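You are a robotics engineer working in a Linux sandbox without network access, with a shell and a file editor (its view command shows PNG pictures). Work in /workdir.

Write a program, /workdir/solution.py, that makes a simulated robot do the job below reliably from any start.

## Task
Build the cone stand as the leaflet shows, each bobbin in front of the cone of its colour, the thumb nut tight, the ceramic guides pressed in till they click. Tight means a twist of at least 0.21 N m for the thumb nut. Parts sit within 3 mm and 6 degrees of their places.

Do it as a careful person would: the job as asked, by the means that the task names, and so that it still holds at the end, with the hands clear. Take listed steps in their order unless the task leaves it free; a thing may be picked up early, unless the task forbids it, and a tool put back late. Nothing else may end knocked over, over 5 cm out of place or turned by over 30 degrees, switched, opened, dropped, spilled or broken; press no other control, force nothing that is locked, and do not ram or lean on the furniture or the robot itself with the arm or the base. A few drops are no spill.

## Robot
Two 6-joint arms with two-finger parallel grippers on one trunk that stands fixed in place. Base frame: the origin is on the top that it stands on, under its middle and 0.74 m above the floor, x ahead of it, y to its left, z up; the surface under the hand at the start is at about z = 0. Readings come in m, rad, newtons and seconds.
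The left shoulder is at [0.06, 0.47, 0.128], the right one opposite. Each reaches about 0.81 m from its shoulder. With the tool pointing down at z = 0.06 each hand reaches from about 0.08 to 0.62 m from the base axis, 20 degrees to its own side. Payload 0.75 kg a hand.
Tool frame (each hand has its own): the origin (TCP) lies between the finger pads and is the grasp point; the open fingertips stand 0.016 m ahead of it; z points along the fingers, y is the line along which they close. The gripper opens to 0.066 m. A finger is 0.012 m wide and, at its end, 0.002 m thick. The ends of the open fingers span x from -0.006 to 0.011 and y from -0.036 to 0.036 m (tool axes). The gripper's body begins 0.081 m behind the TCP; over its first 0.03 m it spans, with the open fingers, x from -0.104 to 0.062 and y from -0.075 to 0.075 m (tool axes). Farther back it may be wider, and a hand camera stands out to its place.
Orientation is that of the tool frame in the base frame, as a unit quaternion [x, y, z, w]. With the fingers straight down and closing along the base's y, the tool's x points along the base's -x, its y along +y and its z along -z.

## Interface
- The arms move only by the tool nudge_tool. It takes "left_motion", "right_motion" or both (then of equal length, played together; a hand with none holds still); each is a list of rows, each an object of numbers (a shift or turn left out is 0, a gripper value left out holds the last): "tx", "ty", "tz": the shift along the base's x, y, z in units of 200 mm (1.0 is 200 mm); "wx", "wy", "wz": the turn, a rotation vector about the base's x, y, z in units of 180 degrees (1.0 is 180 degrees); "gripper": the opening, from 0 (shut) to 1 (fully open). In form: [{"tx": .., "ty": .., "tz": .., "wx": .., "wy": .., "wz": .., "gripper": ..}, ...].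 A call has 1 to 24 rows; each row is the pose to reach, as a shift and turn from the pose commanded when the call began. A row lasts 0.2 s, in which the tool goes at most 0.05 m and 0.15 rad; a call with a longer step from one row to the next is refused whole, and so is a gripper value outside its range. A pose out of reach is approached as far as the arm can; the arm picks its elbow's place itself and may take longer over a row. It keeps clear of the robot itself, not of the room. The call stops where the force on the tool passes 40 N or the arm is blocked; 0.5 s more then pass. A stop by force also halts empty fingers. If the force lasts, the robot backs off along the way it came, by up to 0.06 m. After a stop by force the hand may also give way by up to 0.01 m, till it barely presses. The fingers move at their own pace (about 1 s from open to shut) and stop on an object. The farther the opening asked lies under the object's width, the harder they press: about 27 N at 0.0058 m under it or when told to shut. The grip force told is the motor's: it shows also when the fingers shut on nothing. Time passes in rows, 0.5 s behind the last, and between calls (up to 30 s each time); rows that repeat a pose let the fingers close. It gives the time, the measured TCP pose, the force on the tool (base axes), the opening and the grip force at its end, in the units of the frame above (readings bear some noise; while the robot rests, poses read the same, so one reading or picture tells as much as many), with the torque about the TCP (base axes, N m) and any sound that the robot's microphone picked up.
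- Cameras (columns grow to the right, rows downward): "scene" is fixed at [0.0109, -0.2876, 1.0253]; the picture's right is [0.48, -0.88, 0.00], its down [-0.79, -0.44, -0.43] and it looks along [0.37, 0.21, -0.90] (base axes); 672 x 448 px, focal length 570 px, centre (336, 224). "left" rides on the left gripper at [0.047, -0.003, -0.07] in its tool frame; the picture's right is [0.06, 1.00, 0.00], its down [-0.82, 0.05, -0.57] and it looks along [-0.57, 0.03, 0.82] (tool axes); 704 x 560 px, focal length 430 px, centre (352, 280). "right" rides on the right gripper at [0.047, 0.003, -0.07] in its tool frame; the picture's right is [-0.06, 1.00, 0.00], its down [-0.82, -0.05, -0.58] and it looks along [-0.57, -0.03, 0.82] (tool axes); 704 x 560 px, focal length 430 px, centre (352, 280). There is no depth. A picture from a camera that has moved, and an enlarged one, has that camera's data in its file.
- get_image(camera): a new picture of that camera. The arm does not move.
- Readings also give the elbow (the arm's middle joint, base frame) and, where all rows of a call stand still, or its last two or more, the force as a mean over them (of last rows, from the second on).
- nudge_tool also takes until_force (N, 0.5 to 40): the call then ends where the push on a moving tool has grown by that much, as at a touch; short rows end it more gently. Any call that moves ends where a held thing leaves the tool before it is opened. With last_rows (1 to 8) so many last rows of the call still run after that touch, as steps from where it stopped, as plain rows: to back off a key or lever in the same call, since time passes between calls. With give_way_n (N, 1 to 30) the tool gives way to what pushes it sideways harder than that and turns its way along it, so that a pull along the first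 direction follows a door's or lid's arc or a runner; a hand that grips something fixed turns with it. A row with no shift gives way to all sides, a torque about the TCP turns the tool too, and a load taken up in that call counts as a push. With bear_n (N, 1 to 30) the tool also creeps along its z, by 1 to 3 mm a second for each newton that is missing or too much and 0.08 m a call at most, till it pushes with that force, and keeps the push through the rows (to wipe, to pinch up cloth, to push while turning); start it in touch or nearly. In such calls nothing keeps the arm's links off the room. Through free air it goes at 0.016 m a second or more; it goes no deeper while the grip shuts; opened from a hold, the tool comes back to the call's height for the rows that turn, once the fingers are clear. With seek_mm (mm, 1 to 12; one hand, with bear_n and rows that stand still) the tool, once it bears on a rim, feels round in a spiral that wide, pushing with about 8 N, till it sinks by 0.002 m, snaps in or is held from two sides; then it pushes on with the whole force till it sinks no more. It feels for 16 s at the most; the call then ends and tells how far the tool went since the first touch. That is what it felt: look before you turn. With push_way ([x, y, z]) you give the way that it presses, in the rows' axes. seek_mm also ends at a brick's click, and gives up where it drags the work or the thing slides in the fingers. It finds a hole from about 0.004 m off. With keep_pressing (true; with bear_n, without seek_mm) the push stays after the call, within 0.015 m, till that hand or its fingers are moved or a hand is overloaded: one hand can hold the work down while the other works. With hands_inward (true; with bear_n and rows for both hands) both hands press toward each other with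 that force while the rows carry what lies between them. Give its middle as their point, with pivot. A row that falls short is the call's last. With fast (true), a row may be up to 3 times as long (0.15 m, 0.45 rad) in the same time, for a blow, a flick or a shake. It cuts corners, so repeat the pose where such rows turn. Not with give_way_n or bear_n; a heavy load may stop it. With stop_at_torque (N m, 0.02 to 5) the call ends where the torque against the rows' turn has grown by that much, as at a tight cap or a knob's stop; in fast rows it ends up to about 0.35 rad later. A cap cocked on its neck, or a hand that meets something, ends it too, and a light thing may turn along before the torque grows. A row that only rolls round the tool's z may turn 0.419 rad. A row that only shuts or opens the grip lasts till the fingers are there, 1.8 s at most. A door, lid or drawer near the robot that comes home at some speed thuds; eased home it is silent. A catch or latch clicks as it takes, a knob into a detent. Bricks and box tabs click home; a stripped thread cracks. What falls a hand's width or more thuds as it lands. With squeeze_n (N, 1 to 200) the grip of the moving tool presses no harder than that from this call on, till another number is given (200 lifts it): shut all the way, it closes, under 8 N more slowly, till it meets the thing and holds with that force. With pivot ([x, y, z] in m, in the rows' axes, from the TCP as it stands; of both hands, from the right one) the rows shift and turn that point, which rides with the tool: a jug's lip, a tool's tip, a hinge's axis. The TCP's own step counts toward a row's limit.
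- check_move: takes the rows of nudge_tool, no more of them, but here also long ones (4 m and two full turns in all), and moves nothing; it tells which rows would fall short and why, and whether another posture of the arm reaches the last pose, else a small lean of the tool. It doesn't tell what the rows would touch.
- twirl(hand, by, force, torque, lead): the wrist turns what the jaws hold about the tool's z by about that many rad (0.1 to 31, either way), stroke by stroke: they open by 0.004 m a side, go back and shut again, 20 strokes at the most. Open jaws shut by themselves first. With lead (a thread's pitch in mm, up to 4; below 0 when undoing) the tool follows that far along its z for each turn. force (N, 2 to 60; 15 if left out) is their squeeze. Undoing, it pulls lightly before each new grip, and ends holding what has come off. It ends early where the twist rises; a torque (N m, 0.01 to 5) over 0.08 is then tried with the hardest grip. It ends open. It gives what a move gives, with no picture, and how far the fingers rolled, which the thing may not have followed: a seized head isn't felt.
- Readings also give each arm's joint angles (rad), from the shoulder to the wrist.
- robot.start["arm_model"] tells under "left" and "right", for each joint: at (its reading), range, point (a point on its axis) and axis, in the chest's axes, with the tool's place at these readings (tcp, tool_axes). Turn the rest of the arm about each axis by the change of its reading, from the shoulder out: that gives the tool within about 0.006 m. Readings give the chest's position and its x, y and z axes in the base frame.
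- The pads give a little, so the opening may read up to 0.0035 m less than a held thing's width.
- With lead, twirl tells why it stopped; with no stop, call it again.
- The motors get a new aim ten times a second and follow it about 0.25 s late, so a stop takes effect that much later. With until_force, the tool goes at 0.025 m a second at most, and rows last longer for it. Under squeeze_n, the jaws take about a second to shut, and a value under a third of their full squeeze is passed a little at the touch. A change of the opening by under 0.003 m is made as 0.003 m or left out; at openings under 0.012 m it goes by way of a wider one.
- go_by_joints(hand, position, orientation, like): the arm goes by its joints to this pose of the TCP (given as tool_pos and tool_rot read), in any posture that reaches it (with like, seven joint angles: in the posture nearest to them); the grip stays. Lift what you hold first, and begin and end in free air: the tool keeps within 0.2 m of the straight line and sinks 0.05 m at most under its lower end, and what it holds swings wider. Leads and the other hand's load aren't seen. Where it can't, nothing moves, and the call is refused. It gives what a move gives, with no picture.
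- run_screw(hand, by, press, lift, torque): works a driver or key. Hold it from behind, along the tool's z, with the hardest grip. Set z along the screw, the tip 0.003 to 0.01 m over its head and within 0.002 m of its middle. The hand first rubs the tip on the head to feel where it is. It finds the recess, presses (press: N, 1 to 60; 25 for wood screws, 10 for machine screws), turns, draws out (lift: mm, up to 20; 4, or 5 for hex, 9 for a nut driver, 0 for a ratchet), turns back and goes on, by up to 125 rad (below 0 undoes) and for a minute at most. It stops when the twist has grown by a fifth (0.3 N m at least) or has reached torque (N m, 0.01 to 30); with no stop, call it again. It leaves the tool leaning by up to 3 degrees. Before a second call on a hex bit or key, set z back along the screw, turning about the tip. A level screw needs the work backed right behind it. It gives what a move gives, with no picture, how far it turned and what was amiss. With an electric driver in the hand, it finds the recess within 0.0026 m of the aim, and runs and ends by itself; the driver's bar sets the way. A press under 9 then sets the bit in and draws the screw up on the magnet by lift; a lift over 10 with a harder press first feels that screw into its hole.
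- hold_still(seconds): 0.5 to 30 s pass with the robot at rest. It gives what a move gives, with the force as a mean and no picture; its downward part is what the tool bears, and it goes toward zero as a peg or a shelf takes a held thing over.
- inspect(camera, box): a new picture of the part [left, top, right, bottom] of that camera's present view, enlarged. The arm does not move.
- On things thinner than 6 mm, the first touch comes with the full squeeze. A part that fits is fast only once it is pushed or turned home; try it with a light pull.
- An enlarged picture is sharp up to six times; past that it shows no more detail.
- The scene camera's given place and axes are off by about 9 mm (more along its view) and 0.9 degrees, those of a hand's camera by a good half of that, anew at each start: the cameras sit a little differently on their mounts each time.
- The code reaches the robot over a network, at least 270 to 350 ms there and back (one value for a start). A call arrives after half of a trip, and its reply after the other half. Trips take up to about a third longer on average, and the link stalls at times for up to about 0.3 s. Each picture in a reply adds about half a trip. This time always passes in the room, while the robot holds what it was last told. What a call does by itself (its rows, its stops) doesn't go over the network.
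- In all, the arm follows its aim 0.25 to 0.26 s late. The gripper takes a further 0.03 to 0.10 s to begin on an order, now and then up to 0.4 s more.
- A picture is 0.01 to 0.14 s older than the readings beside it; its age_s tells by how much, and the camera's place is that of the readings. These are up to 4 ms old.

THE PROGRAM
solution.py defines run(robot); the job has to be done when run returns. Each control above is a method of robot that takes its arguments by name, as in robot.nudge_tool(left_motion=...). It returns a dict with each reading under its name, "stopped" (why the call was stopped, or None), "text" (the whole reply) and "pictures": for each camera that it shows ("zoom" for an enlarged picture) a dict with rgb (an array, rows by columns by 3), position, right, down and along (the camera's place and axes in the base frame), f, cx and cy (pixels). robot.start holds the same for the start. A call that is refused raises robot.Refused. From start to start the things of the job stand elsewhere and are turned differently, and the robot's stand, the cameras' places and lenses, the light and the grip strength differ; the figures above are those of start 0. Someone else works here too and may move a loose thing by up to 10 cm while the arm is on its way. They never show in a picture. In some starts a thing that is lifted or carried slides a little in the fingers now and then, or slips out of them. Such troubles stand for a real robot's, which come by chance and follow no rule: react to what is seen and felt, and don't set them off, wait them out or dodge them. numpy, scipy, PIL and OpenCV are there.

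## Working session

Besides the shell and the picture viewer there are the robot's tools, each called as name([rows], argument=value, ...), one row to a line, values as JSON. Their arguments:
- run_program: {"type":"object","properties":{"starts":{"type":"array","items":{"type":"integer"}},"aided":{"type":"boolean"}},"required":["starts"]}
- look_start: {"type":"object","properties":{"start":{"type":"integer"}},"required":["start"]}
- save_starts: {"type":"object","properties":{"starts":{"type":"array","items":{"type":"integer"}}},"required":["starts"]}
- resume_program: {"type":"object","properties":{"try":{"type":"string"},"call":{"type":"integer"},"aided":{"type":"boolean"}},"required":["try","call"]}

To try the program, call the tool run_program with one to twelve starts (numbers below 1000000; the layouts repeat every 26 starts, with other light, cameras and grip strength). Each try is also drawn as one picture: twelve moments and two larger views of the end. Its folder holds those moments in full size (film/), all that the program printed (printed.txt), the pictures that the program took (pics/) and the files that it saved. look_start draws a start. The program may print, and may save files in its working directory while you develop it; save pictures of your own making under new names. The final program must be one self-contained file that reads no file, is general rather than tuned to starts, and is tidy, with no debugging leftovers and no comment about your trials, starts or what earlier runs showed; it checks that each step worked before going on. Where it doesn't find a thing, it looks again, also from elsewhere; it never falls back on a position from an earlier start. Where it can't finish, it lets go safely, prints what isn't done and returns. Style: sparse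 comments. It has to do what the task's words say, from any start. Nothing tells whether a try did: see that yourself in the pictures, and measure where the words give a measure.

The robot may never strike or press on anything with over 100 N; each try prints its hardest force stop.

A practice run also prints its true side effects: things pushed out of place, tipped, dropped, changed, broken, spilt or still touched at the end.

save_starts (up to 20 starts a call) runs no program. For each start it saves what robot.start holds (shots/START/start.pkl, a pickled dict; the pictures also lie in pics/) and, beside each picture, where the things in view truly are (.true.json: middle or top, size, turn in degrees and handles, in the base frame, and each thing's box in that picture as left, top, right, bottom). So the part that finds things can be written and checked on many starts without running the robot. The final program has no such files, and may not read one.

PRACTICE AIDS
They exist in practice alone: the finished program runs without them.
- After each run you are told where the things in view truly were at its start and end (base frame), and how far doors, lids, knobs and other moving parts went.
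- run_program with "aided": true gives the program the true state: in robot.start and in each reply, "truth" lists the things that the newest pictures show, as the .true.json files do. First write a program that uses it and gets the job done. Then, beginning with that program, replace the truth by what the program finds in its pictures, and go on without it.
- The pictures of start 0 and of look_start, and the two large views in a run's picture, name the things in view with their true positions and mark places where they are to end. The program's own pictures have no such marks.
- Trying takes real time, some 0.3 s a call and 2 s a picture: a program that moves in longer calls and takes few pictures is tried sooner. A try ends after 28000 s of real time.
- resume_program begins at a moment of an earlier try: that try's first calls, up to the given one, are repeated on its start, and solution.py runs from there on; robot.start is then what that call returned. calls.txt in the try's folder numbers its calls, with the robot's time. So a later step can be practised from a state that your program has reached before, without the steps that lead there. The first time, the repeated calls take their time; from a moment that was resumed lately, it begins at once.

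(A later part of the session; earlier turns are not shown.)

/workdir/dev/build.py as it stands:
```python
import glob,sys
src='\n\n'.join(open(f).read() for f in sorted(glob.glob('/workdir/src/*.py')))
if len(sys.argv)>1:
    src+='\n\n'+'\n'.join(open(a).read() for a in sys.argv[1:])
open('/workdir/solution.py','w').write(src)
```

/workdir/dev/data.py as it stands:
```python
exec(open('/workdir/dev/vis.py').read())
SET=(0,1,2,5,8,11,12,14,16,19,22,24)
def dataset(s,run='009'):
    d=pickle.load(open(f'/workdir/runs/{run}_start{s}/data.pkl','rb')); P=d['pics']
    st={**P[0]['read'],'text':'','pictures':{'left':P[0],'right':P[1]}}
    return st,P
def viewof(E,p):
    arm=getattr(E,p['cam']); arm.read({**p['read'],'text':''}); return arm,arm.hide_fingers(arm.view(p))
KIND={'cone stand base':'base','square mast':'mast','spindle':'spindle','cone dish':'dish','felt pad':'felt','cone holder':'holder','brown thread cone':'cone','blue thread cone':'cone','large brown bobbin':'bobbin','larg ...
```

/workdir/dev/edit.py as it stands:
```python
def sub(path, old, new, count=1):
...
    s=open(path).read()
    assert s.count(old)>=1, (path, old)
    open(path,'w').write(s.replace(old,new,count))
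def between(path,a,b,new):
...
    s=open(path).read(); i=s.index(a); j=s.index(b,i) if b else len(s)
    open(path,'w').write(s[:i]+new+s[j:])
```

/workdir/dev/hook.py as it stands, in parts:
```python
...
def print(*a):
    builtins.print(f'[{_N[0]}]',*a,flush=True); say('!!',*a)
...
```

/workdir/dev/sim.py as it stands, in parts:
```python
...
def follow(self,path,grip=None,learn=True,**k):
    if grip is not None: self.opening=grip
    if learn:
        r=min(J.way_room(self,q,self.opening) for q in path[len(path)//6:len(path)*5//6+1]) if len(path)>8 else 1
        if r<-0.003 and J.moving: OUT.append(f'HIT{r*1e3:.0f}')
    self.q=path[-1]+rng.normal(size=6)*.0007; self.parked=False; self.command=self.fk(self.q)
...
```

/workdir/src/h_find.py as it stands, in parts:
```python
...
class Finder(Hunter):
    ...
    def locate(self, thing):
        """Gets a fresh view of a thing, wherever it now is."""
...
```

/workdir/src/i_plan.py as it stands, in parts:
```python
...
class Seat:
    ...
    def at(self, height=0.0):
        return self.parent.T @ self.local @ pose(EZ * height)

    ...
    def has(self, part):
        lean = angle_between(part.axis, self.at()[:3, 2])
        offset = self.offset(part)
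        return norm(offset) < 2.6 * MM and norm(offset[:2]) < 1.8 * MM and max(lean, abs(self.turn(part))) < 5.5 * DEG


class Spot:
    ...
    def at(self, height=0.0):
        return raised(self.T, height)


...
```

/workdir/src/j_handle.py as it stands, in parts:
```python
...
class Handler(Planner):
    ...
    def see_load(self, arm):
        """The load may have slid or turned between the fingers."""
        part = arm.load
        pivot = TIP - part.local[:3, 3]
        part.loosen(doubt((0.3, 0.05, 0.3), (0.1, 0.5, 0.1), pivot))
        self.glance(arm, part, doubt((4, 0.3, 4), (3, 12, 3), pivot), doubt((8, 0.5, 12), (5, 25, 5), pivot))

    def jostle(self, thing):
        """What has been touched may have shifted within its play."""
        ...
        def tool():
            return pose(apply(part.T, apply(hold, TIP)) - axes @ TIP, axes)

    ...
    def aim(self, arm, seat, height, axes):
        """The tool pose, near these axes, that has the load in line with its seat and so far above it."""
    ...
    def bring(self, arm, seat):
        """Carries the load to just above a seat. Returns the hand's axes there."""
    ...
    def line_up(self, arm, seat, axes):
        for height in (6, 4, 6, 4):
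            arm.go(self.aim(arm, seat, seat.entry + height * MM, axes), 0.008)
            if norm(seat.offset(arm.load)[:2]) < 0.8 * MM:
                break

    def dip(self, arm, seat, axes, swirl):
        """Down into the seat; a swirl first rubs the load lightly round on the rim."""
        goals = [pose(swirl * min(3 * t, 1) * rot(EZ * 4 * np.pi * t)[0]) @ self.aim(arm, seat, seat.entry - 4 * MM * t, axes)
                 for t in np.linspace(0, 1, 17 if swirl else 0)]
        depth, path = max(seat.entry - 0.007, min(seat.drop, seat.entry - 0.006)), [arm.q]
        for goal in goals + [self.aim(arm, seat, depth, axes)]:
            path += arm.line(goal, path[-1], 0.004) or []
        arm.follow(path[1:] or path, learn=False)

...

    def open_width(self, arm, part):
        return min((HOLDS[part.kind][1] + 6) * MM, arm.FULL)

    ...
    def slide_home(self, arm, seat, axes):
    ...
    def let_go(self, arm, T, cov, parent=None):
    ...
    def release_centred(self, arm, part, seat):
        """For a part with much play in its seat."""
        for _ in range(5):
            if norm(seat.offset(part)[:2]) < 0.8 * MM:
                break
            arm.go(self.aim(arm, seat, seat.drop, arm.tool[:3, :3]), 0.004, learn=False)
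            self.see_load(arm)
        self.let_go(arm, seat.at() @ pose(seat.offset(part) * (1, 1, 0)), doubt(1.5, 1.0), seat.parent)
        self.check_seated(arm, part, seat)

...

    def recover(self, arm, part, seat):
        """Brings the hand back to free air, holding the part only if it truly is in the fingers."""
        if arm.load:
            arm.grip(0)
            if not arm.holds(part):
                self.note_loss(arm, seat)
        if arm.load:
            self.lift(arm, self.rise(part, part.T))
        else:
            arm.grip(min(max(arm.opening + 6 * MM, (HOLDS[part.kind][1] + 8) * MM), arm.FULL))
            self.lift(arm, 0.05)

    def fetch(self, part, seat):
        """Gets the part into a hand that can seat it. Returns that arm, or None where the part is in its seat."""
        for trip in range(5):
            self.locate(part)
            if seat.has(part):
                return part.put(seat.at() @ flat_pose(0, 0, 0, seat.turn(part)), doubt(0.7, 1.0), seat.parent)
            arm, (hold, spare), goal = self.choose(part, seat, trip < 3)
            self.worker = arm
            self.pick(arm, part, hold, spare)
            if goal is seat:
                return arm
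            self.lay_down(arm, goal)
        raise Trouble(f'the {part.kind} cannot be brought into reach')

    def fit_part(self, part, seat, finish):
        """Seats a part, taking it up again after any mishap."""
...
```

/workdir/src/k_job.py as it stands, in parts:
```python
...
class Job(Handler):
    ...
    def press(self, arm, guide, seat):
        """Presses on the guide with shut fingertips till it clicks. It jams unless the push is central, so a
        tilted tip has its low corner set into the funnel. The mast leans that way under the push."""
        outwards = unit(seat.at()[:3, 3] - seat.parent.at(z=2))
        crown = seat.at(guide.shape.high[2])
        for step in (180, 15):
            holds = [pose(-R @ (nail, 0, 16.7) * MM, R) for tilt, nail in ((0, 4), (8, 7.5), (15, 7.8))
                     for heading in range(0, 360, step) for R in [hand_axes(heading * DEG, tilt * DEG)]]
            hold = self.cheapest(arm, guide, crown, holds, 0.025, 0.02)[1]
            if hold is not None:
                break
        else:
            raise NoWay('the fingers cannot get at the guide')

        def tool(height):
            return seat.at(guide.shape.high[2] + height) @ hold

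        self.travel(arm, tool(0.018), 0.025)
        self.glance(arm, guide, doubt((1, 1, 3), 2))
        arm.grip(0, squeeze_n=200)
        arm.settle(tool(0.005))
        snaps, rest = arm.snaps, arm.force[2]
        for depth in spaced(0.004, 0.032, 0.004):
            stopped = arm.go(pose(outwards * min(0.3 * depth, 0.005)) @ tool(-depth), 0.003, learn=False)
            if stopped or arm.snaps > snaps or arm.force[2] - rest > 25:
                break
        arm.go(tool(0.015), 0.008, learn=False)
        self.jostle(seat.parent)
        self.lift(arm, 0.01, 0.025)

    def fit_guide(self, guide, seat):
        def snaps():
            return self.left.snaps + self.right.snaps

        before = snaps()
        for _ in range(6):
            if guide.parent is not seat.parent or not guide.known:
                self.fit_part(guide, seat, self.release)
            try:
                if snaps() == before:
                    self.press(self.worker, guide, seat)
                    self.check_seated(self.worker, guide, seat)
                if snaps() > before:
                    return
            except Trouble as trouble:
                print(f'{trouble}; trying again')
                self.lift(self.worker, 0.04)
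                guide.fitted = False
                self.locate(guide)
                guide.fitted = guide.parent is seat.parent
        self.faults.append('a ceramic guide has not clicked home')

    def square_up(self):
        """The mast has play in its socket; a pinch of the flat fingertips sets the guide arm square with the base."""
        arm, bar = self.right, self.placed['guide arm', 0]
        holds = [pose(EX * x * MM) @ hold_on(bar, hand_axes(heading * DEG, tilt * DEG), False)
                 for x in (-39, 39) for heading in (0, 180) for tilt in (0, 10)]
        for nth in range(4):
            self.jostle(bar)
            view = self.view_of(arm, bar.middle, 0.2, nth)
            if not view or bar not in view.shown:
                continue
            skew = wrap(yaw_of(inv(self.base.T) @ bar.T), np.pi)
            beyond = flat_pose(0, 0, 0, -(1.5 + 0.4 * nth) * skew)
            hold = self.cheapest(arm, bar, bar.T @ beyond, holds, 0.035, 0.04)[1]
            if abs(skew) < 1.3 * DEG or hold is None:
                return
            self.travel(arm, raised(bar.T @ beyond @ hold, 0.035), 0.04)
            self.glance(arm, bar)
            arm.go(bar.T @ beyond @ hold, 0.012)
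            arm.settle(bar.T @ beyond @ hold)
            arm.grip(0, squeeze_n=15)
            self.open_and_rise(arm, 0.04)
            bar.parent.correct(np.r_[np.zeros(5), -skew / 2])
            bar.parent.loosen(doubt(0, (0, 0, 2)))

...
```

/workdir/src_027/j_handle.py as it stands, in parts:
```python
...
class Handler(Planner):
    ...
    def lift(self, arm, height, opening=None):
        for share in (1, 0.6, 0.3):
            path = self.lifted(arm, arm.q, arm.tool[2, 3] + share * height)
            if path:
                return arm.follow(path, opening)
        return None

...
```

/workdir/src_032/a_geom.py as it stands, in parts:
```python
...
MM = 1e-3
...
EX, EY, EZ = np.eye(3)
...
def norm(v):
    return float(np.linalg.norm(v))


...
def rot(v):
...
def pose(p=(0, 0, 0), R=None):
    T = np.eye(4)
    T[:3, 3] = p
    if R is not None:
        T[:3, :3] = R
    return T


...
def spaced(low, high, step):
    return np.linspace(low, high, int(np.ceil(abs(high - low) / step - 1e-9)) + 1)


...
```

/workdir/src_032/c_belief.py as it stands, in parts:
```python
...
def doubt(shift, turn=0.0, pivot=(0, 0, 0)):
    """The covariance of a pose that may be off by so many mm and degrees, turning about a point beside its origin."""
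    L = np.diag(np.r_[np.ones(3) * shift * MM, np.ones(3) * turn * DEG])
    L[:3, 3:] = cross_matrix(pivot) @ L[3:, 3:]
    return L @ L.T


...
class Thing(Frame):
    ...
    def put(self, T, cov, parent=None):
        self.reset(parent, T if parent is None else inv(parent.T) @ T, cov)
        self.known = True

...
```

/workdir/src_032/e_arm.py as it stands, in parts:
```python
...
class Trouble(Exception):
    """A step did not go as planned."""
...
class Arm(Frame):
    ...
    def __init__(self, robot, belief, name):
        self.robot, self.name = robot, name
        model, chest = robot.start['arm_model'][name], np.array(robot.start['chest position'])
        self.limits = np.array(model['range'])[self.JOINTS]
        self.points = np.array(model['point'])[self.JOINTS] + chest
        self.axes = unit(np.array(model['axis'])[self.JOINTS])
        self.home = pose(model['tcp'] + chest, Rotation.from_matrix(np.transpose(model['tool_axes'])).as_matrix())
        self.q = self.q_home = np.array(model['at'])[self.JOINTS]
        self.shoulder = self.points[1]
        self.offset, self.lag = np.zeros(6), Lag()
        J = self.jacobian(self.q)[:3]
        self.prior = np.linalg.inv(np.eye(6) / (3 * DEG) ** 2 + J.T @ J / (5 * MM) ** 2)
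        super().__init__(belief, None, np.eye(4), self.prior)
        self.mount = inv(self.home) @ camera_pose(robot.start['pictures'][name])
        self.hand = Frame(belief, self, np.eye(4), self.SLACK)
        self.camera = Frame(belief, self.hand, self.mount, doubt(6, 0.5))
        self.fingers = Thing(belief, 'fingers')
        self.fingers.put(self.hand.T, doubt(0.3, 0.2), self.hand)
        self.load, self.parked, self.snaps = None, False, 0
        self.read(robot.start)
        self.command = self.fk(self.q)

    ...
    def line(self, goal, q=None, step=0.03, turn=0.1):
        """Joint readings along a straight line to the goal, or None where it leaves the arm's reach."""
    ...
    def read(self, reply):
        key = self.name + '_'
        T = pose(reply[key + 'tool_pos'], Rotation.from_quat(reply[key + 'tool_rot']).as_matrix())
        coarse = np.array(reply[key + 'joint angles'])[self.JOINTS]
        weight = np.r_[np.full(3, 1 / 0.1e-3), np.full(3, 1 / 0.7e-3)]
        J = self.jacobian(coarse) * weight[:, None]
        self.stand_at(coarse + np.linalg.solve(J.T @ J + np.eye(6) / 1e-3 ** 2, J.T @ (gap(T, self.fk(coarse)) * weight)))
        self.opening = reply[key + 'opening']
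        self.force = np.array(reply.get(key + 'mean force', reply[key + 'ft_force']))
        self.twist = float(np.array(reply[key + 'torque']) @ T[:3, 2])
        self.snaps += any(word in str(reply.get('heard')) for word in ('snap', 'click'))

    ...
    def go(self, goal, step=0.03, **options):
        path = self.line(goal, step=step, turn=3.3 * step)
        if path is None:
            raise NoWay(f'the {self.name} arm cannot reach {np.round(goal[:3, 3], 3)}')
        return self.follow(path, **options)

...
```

```bash
cd /workdir && cat > /tmp/e.py <<'EOF'
exec(open('/workdir/dev/edit.py').read())
sub('j_handle','''        for _ in range(5):
            if norm(seat.offset(part)[:2]) < 0.8 * MM:
                break
            arm.go(self.aim(arm, seat, seat.drop, arm.tool[:3, :3]), 0.004, learn=False)
''','''        for near in spaced(0.8, 1.5, 0.1) * MM:
            offset = seat.offset(part)
            if norm(offset[:2]) < near:
                break
            arm.go(self.aim(arm, seat, np.clip(offset[2] + MM / 2, seat.drop, 0.006), arm.tool[:3, :3]), 0.004, learn=False)
''')
EOF
python3 /tmp/e.py; awk '/checkpoint guide1/{f=1} /checkpoint square/{f=0} f' runs/032_start179/log.txt | grep -v "trials\|try_part" | cut -c1-120 | sed -n '1,95p'
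```

```text
== checkpoint guide1 call 598 cpu 210 22:40:37
  [600] track 0.84 z1.7 0.4s base68 righ88 bobb80 MISS guide 0.14
  [601] FOUND guide [ 318. -256.   17.] tilt 90 white
    off [  47.6 -174.  -200.7] tilt 89.7
plan guide right Seat tilt 53 take 174 at [ 318. -256.   17.] 0.6s
  [604] track 0.82 z2.7 0.1s righ87 guid74
      605 go miss [-0.5  0.1  1.3] [ 0.4 -0.1 -0.1] F [-1. -2.  0.] 30.0
  [606] track 0.77 z1.1 0.1s righ87 guid61
      607 go miss [-0.1  1.2  0.5] [ 0.4 -0.1 -0.1] F [1. 2. 2.] 30.0
      608 go miss [0.2 0.3 0.4] [ 0.1 -0.   0. ] F [0. 1. 0.] 30.0
  609 grip 14.3
  [613] track 0.73 z3.4 0.3s left91 guid84 wash62 nut60 guid72
      614 go miss [ 1.2 -0.1  1.2] [-0.3 -0.4 -0.2] F [6. 4. 2.] 14.3
  [615] track 0.76 z1.4 0.3s left94 guid83 wash65 nut69 guid78
      616 go miss [-0.5 -0.4  0.8] [-0.2 -0.3  0. ] F [-0. -1.  1.] 14.3
    off [-0.4 -0.5 13.7] tilt 0.4
    off [0.9 1.7 6.8] tilt 0.8
      618 go miss [ 0.2 -0.1 -0.5] [-0.1 -0.1  0. ] F [ 1.  0. -2.] 14.3
  [619] track 0.77 z1.4 0.3s left92 mast68 guid84 wash67 nut71 guid77
      620 go miss [-0.4  0.2  1.8] [ 0.1 -0.3  0.2] F [2. 1. 3.] 14.3
    off [-0.4  0.2 14.8] tilt 0.3
    off [0.5 1.4 7.5] tilt 0.9
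      622 go miss [ 0.5 -0.  -0.8] [-0.3 -0.2  0.1] F [ 1.  1. -2.] 14.3
  [623] track 0.76 z0.9 0.3s left93 guid83 wash63 nut73 guid69
      624 go miss [-0.7  0.1  0.1] [-0.  -0.1  0.2] F [3. 3. 2.] 14.3
    off [-0.7  0.1 13.1] tilt 0.1
    off [2.3 3.  7. ] tilt 1.0
      626 go miss [ 0.3 -0.5 -2. ] [-0.3  0.1 -0.1] F [ 0. -0. -3.] 14.3
  [627] track 0.77 z0.7 0.3s left93 mast54 guid83 wash67 nut73 guid73
      628 go miss [0.3 0.2 0.7] [-0.  -0.3  0.1] F [4. 3. 3.] 14.3
    off [ 0.4  0.2 13.7] tilt 0.3
    off [1.  1.4 7.5] tilt 0.9
      630 go miss [ 0.6 -0.1 -1.4] [-0.2  0.1 -0.3] F [-2. -2. -4.] 14.3
  [631] track 0.76 z1.0 0.4s left93 mast62 guid83 wash65 nut68 guid71
      632 go miss [-0.  -0.   0.1] [-0.2 -0.2  0.1] F [3. 3. 2.] 14.3
    off [ 0.  -0.1 13.1] tilt 0.3
    off [0.9 1.2 7.2] tilt 0.9
      634 go miss [-0.3  0.4 -2. ] [-0.3  0.2 -0. ] F [-1. -0. -4.] 14.3
  [635] track 0.76 z0.7 0.3s left93 mast68 guid82 wash68 nut68 guid70
      636 go miss [-0.6  0.6  0.4] [ 0.  -0.1  0.2] F [4. 4. 1.] 14.3
    off [-0.6  0.6 13.4] tilt 0.1
      637 go miss [ 0.3 -0.4 -0.8] [-0.   0.2 -0.2] F [1. 0. 1.] 14.3
    off [ 0.3 -0.4 10.2] tilt 0.2
    off [1.8 1.3 7.1] tilt 1.0
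      639 go miss [-0.1  1.  -1.4] [-0.1 -0.   0. ] F [ 1.  1. -2.] 14.3
  [640] track 0.77 z0.8 0.3s left93 guid82 wash64 nut73 guid70
      641 go miss [0.2 0.7 0.6] [ 0.  -0.1  0.1] F [4. 4. 3.] 14.3
    off [ 0.2  0.8 13.5] tilt 0.1
    off [1.8 0.9 7.3] tilt 1.0
      643 go miss [ 0.1  0.3 -2.5] [-0.3  0.2 -0.1] F [-1. -0. -4.] 14.3
!! the guide does not go in; trying again
  644 grip 14.3
  [647] track 0.80 z3.0 0.3s left100 mast72 guid94 wash61 nut72 guid70 guid80
      648 go miss [-1.   0.7  0.6] [0.2 0.2 0.1] F [2. 0. 1.] 14.3
  [649] track 0.80 z1.4 0.2s left100 mast82 guid91 wash61 nut65 guid71 guid72
      650 go miss [-1.1 -0.   0.2] [ 0.1 -0.   0.2] F [1. 1. 1.] 14.3
    off [-1.1 -0.1 13.2] tilt 0.1
      651 go miss [ 0.1  0.3 -0.4] [-0.1 -0.1  0. ] F [-2.  0.  0.] 14.3
    off [ 0.1  0.3 10.6] tilt 0.2
    off [0.1 0.8 2.3] tilt 0.4
  [653] track 0.81 z3.7 0.2s left98 mast81 guid81 wash55 guid71 guid80
    off [-0.1  0.2  1.5] tilt 0.6
    off [-0.1  0.2  1.5] tilt 0.6
  654 grip 22.3
  [656] track 0.80 z1.8 0.4s left100 mast58 guid94 wash61 nut69 guid73 guid80
    off [-0.  -0.1  1.6] tilt 0.7
  [659] track 0.88 z1.8 0.3s base88 left94 righ94 guid69 guid70
  660 grip 0.0
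      661 go miss [-0.3 -0.7  1.4] [0.1 0.1 0. ] F [3. 6. 3.] 0.0
      662 go miss [-0.3 -1.7  0.5] [-0.3  0.1 -0.1] F [-5. -8. -7.] 0.0
      663 go miss [-0.1  0.5  0.1] [0.1 0.2 0. ] F [-1. -2. -1.] 0.0
      664 go miss [ 1.  -0.4  5.8] [ 0.7 -0.4 -0.2] F [4. 6. 6.] 0.0
      665 go miss [2.8 0.  7.2] [ 0.8 -0.9 -0. ] F [ 2.  2. 11.] 0.0
      666 go miss [ 2.6  0.4 10.9] [ 1.4 -1.1  0. ] F [ 3.  5. 15.] 0.0
      667 go miss [ 1.9  0.2 14.6] [ 1.8 -1.3  0.1] F [ 3.  4. 18.] 0.0
668 >> nudge_tool None snap
      668 go miss [ 2.1  0.3 18.2] [ 2.3 -1.6 -0.1] F [ 2.  4. 19.] 0.0
      669 go miss [-0.3 -0.5  3.7] [ 0.3 -0.1 -0. ] F [-4. -9. -6.] 0.0
  [671] track 0.85 z0.7 0.3s base77 left92 righ90 guid67 guid73
    off [-0.2  0.2  1.4] tilt 0.5
```

```bash
cd /workdir && cat > /tmp/e.py <<'EOF'
exec(open('/workdir/dev/edit.py').read())
between('j_handle','    def dip(self','    def open_width','''    def dip(self, arm, seat, axes, swirl, lead):
        """Down into the seat; a swirl first rubs the load lightly round on the rim."""
        goals = [pose(swirl * min(3 * t, 1) * rot(EZ * 4 * np.pi * t)[0]) @ self.aim(arm, seat, seat.entry - 4 * MM * t, axes)
                 for t in np.linspace(0, 1, 17 if swirl else 0)]
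        depth, path = max(seat.entry - 0.007, min(seat.drop, seat.entry - 0.006)), [arm.q]
        for goal in goals + [self.aim(arm, seat, depth, axes)]:
            path += arm.line(pose(lead) @ goal, path[-1], 0.004) or []
        arm.follow(path[1:] or path, learn=False)

    def mate(self, arm, seat):
        """Feels the load into its seat: line up, dip in, and where it lands on a rim, look again and allow for the drift."""
        part, axes, lead = arm.load, self.bring(arm, seat), np.zeros(3)
        arm.go(self.aim(arm, seat, seat.entry + 0.01, axes), 0.008)
        for swirl in (0, 1.2, 0, 2, 1.2, 2.8, 2):
            self.see_load(arm)
            self.line_up(arm, seat, axes)
            self.dip(arm, seat, axes, swirl * MM, lead)
            if seat.offset(part)[2] < seat.entry - 3 * MM:
                self.see_load(arm)
                if seat.offset(part)[2] < seat.entry - 2.5 * MM and self.slide_home(arm, seat, axes):
                    return
            if not swirl:
                lead = np.clip(lead - 0.7 * seat.at()[:3, :2] @ seat.offset(part)[:2], -2 * MM, 2 * MM)
            self.jostle(seat.parent)
            arm.go(self.aim(arm, seat, seat.entry + 0.008, axes), 0.008, learn=False)
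        raise Trouble(f'the {part.kind} does not go in')

''')
sub('j_handle','''    def recover(self, arm, part, seat):
        """Brings the hand back to free air, holding the part only if it truly is in the fingers."""
        if arm.load:
''','''    def clicked(self, part):
        """A guide that has clicked home is fast, and must not be pulled at."""
        return part.kind == 'guide' and any(arm.clicked for arm in self.arms)

    def recover(self, arm, part, seat):
        """Brings the hand back to free air, holding the part only if it truly is in the fingers."""
        if arm.load and self.clicked(part):
            self.let_go(arm, seat.at(), doubt(0.5, 1), seat.parent)
        if arm.load:
''')
sub('j_handle','''            self.locate(part)
            if seat.has(part):
                return''','''            if not self.clicked(part):
                self.locate(part)
            if self.clicked(part) or seat.has(part):
                return''')
sub('e_arm','self.load, self.parked, self.snaps = None, False, 0','self.load, self.parked, self.clicked = None, False, False')
sub('e_arm',"self.snaps += any(","self.clicked |= any(")
sub('k_job','''        snaps, rest = arm.snaps, arm.force[2]
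''','''        rest = arm.force[2]
''')
sub('k_job','arm.snaps > snaps','arm.clicked')
between('k_job','    def fit_guide','    def square_up','''    def fit_guide(self, guide, seat):
        self.left.clicked = self.right.clicked = False
        for _ in range(6):
            if guide.parent is not seat.parent or not guide.known:
                self.fit_part(guide, seat, self.release)
            try:
                if not self.clicked(guide):
                    self.press(self.worker, guide, seat)
            except Trouble as trouble:
                print(f'{trouble}; trying again')
                self.lift(self.worker, 0.04)
                if not self.clicked(guide):
                    guide.fitted = False
                    self.locate(guide)
                    guide.fitted = guide.parent is seat.parent
            if self.clicked(guide):
                return guide.put(seat.at(), doubt(0.3, 0.5), seat.parent)
        self.faults.append('a ceramic guide has not clicked home')

''')
EOF
python3 /tmp/e.py; cat dev/edit.py; grep -n "snaps" src/*.py dev/hook.py dev/sim.py; sed -n '/def dip/,/def open_width/p' src/j_handle.py | tail -5; sed -n '/def fit_guide/,/def square_up/p' src/k_job.py | tail -4
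```

```text
def sub(path, old, new, count=1):
    path='/workdir/src/'+path.replace('.py','')+'.py' if '/' not in path else path
    s=open(path).read()
    assert s.count(old)>=1, (path, old)
    open(path,'w').write(s.replace(old,new,count))
def between(path,a,b,new):
    path='/workdir/src/'+path.replace('.py','')+'.py' if '/' not in path else path
    s=open(path).read(); i=s.index(a); j=s.index(b,i) if b else len(s)
    open(path,'w').write(s[:i]+new+s[j:])
dev/sim.py:31:    def press(s,arm,g,seat): super().press(arm,g,seat); arm.snaps+=1
            self.jostle(seat.parent)
            arm.go(self.aim(arm, seat, seat.entry + 0.008, axes), 0.008, learn=False)
        raise Trouble(f'the {part.kind} does not go in')

    def open_width(self, arm, part):
                return guide.put(seat.at(), doubt(0.3, 0.5), seat.parent)
        self.faults.append('a ceramic guide has not clicked home')

    def square_up(self):
```

```bash
cd /workdir && export OMP_NUM_THREADS=1 && sed -i 's/arm.snaps+=1/arm.clicked=True/' dev/sim.py && python3 dev/build.py && timeout 500 python3 dev/sim.py n 1 17 2>&1 | tail -8; python3 dev/build.py dev/hook.py; rm -rf src_035; cp -r src src_035
```

```text
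17 21s slide128 c0.62 bob8 bob8 spi-0 spi30 dis8 dis30 fel-0 fel30 hol-0 hol30 con8 con38 mas-0 gui-0 was8 nut-0 gui8 gui-0
```

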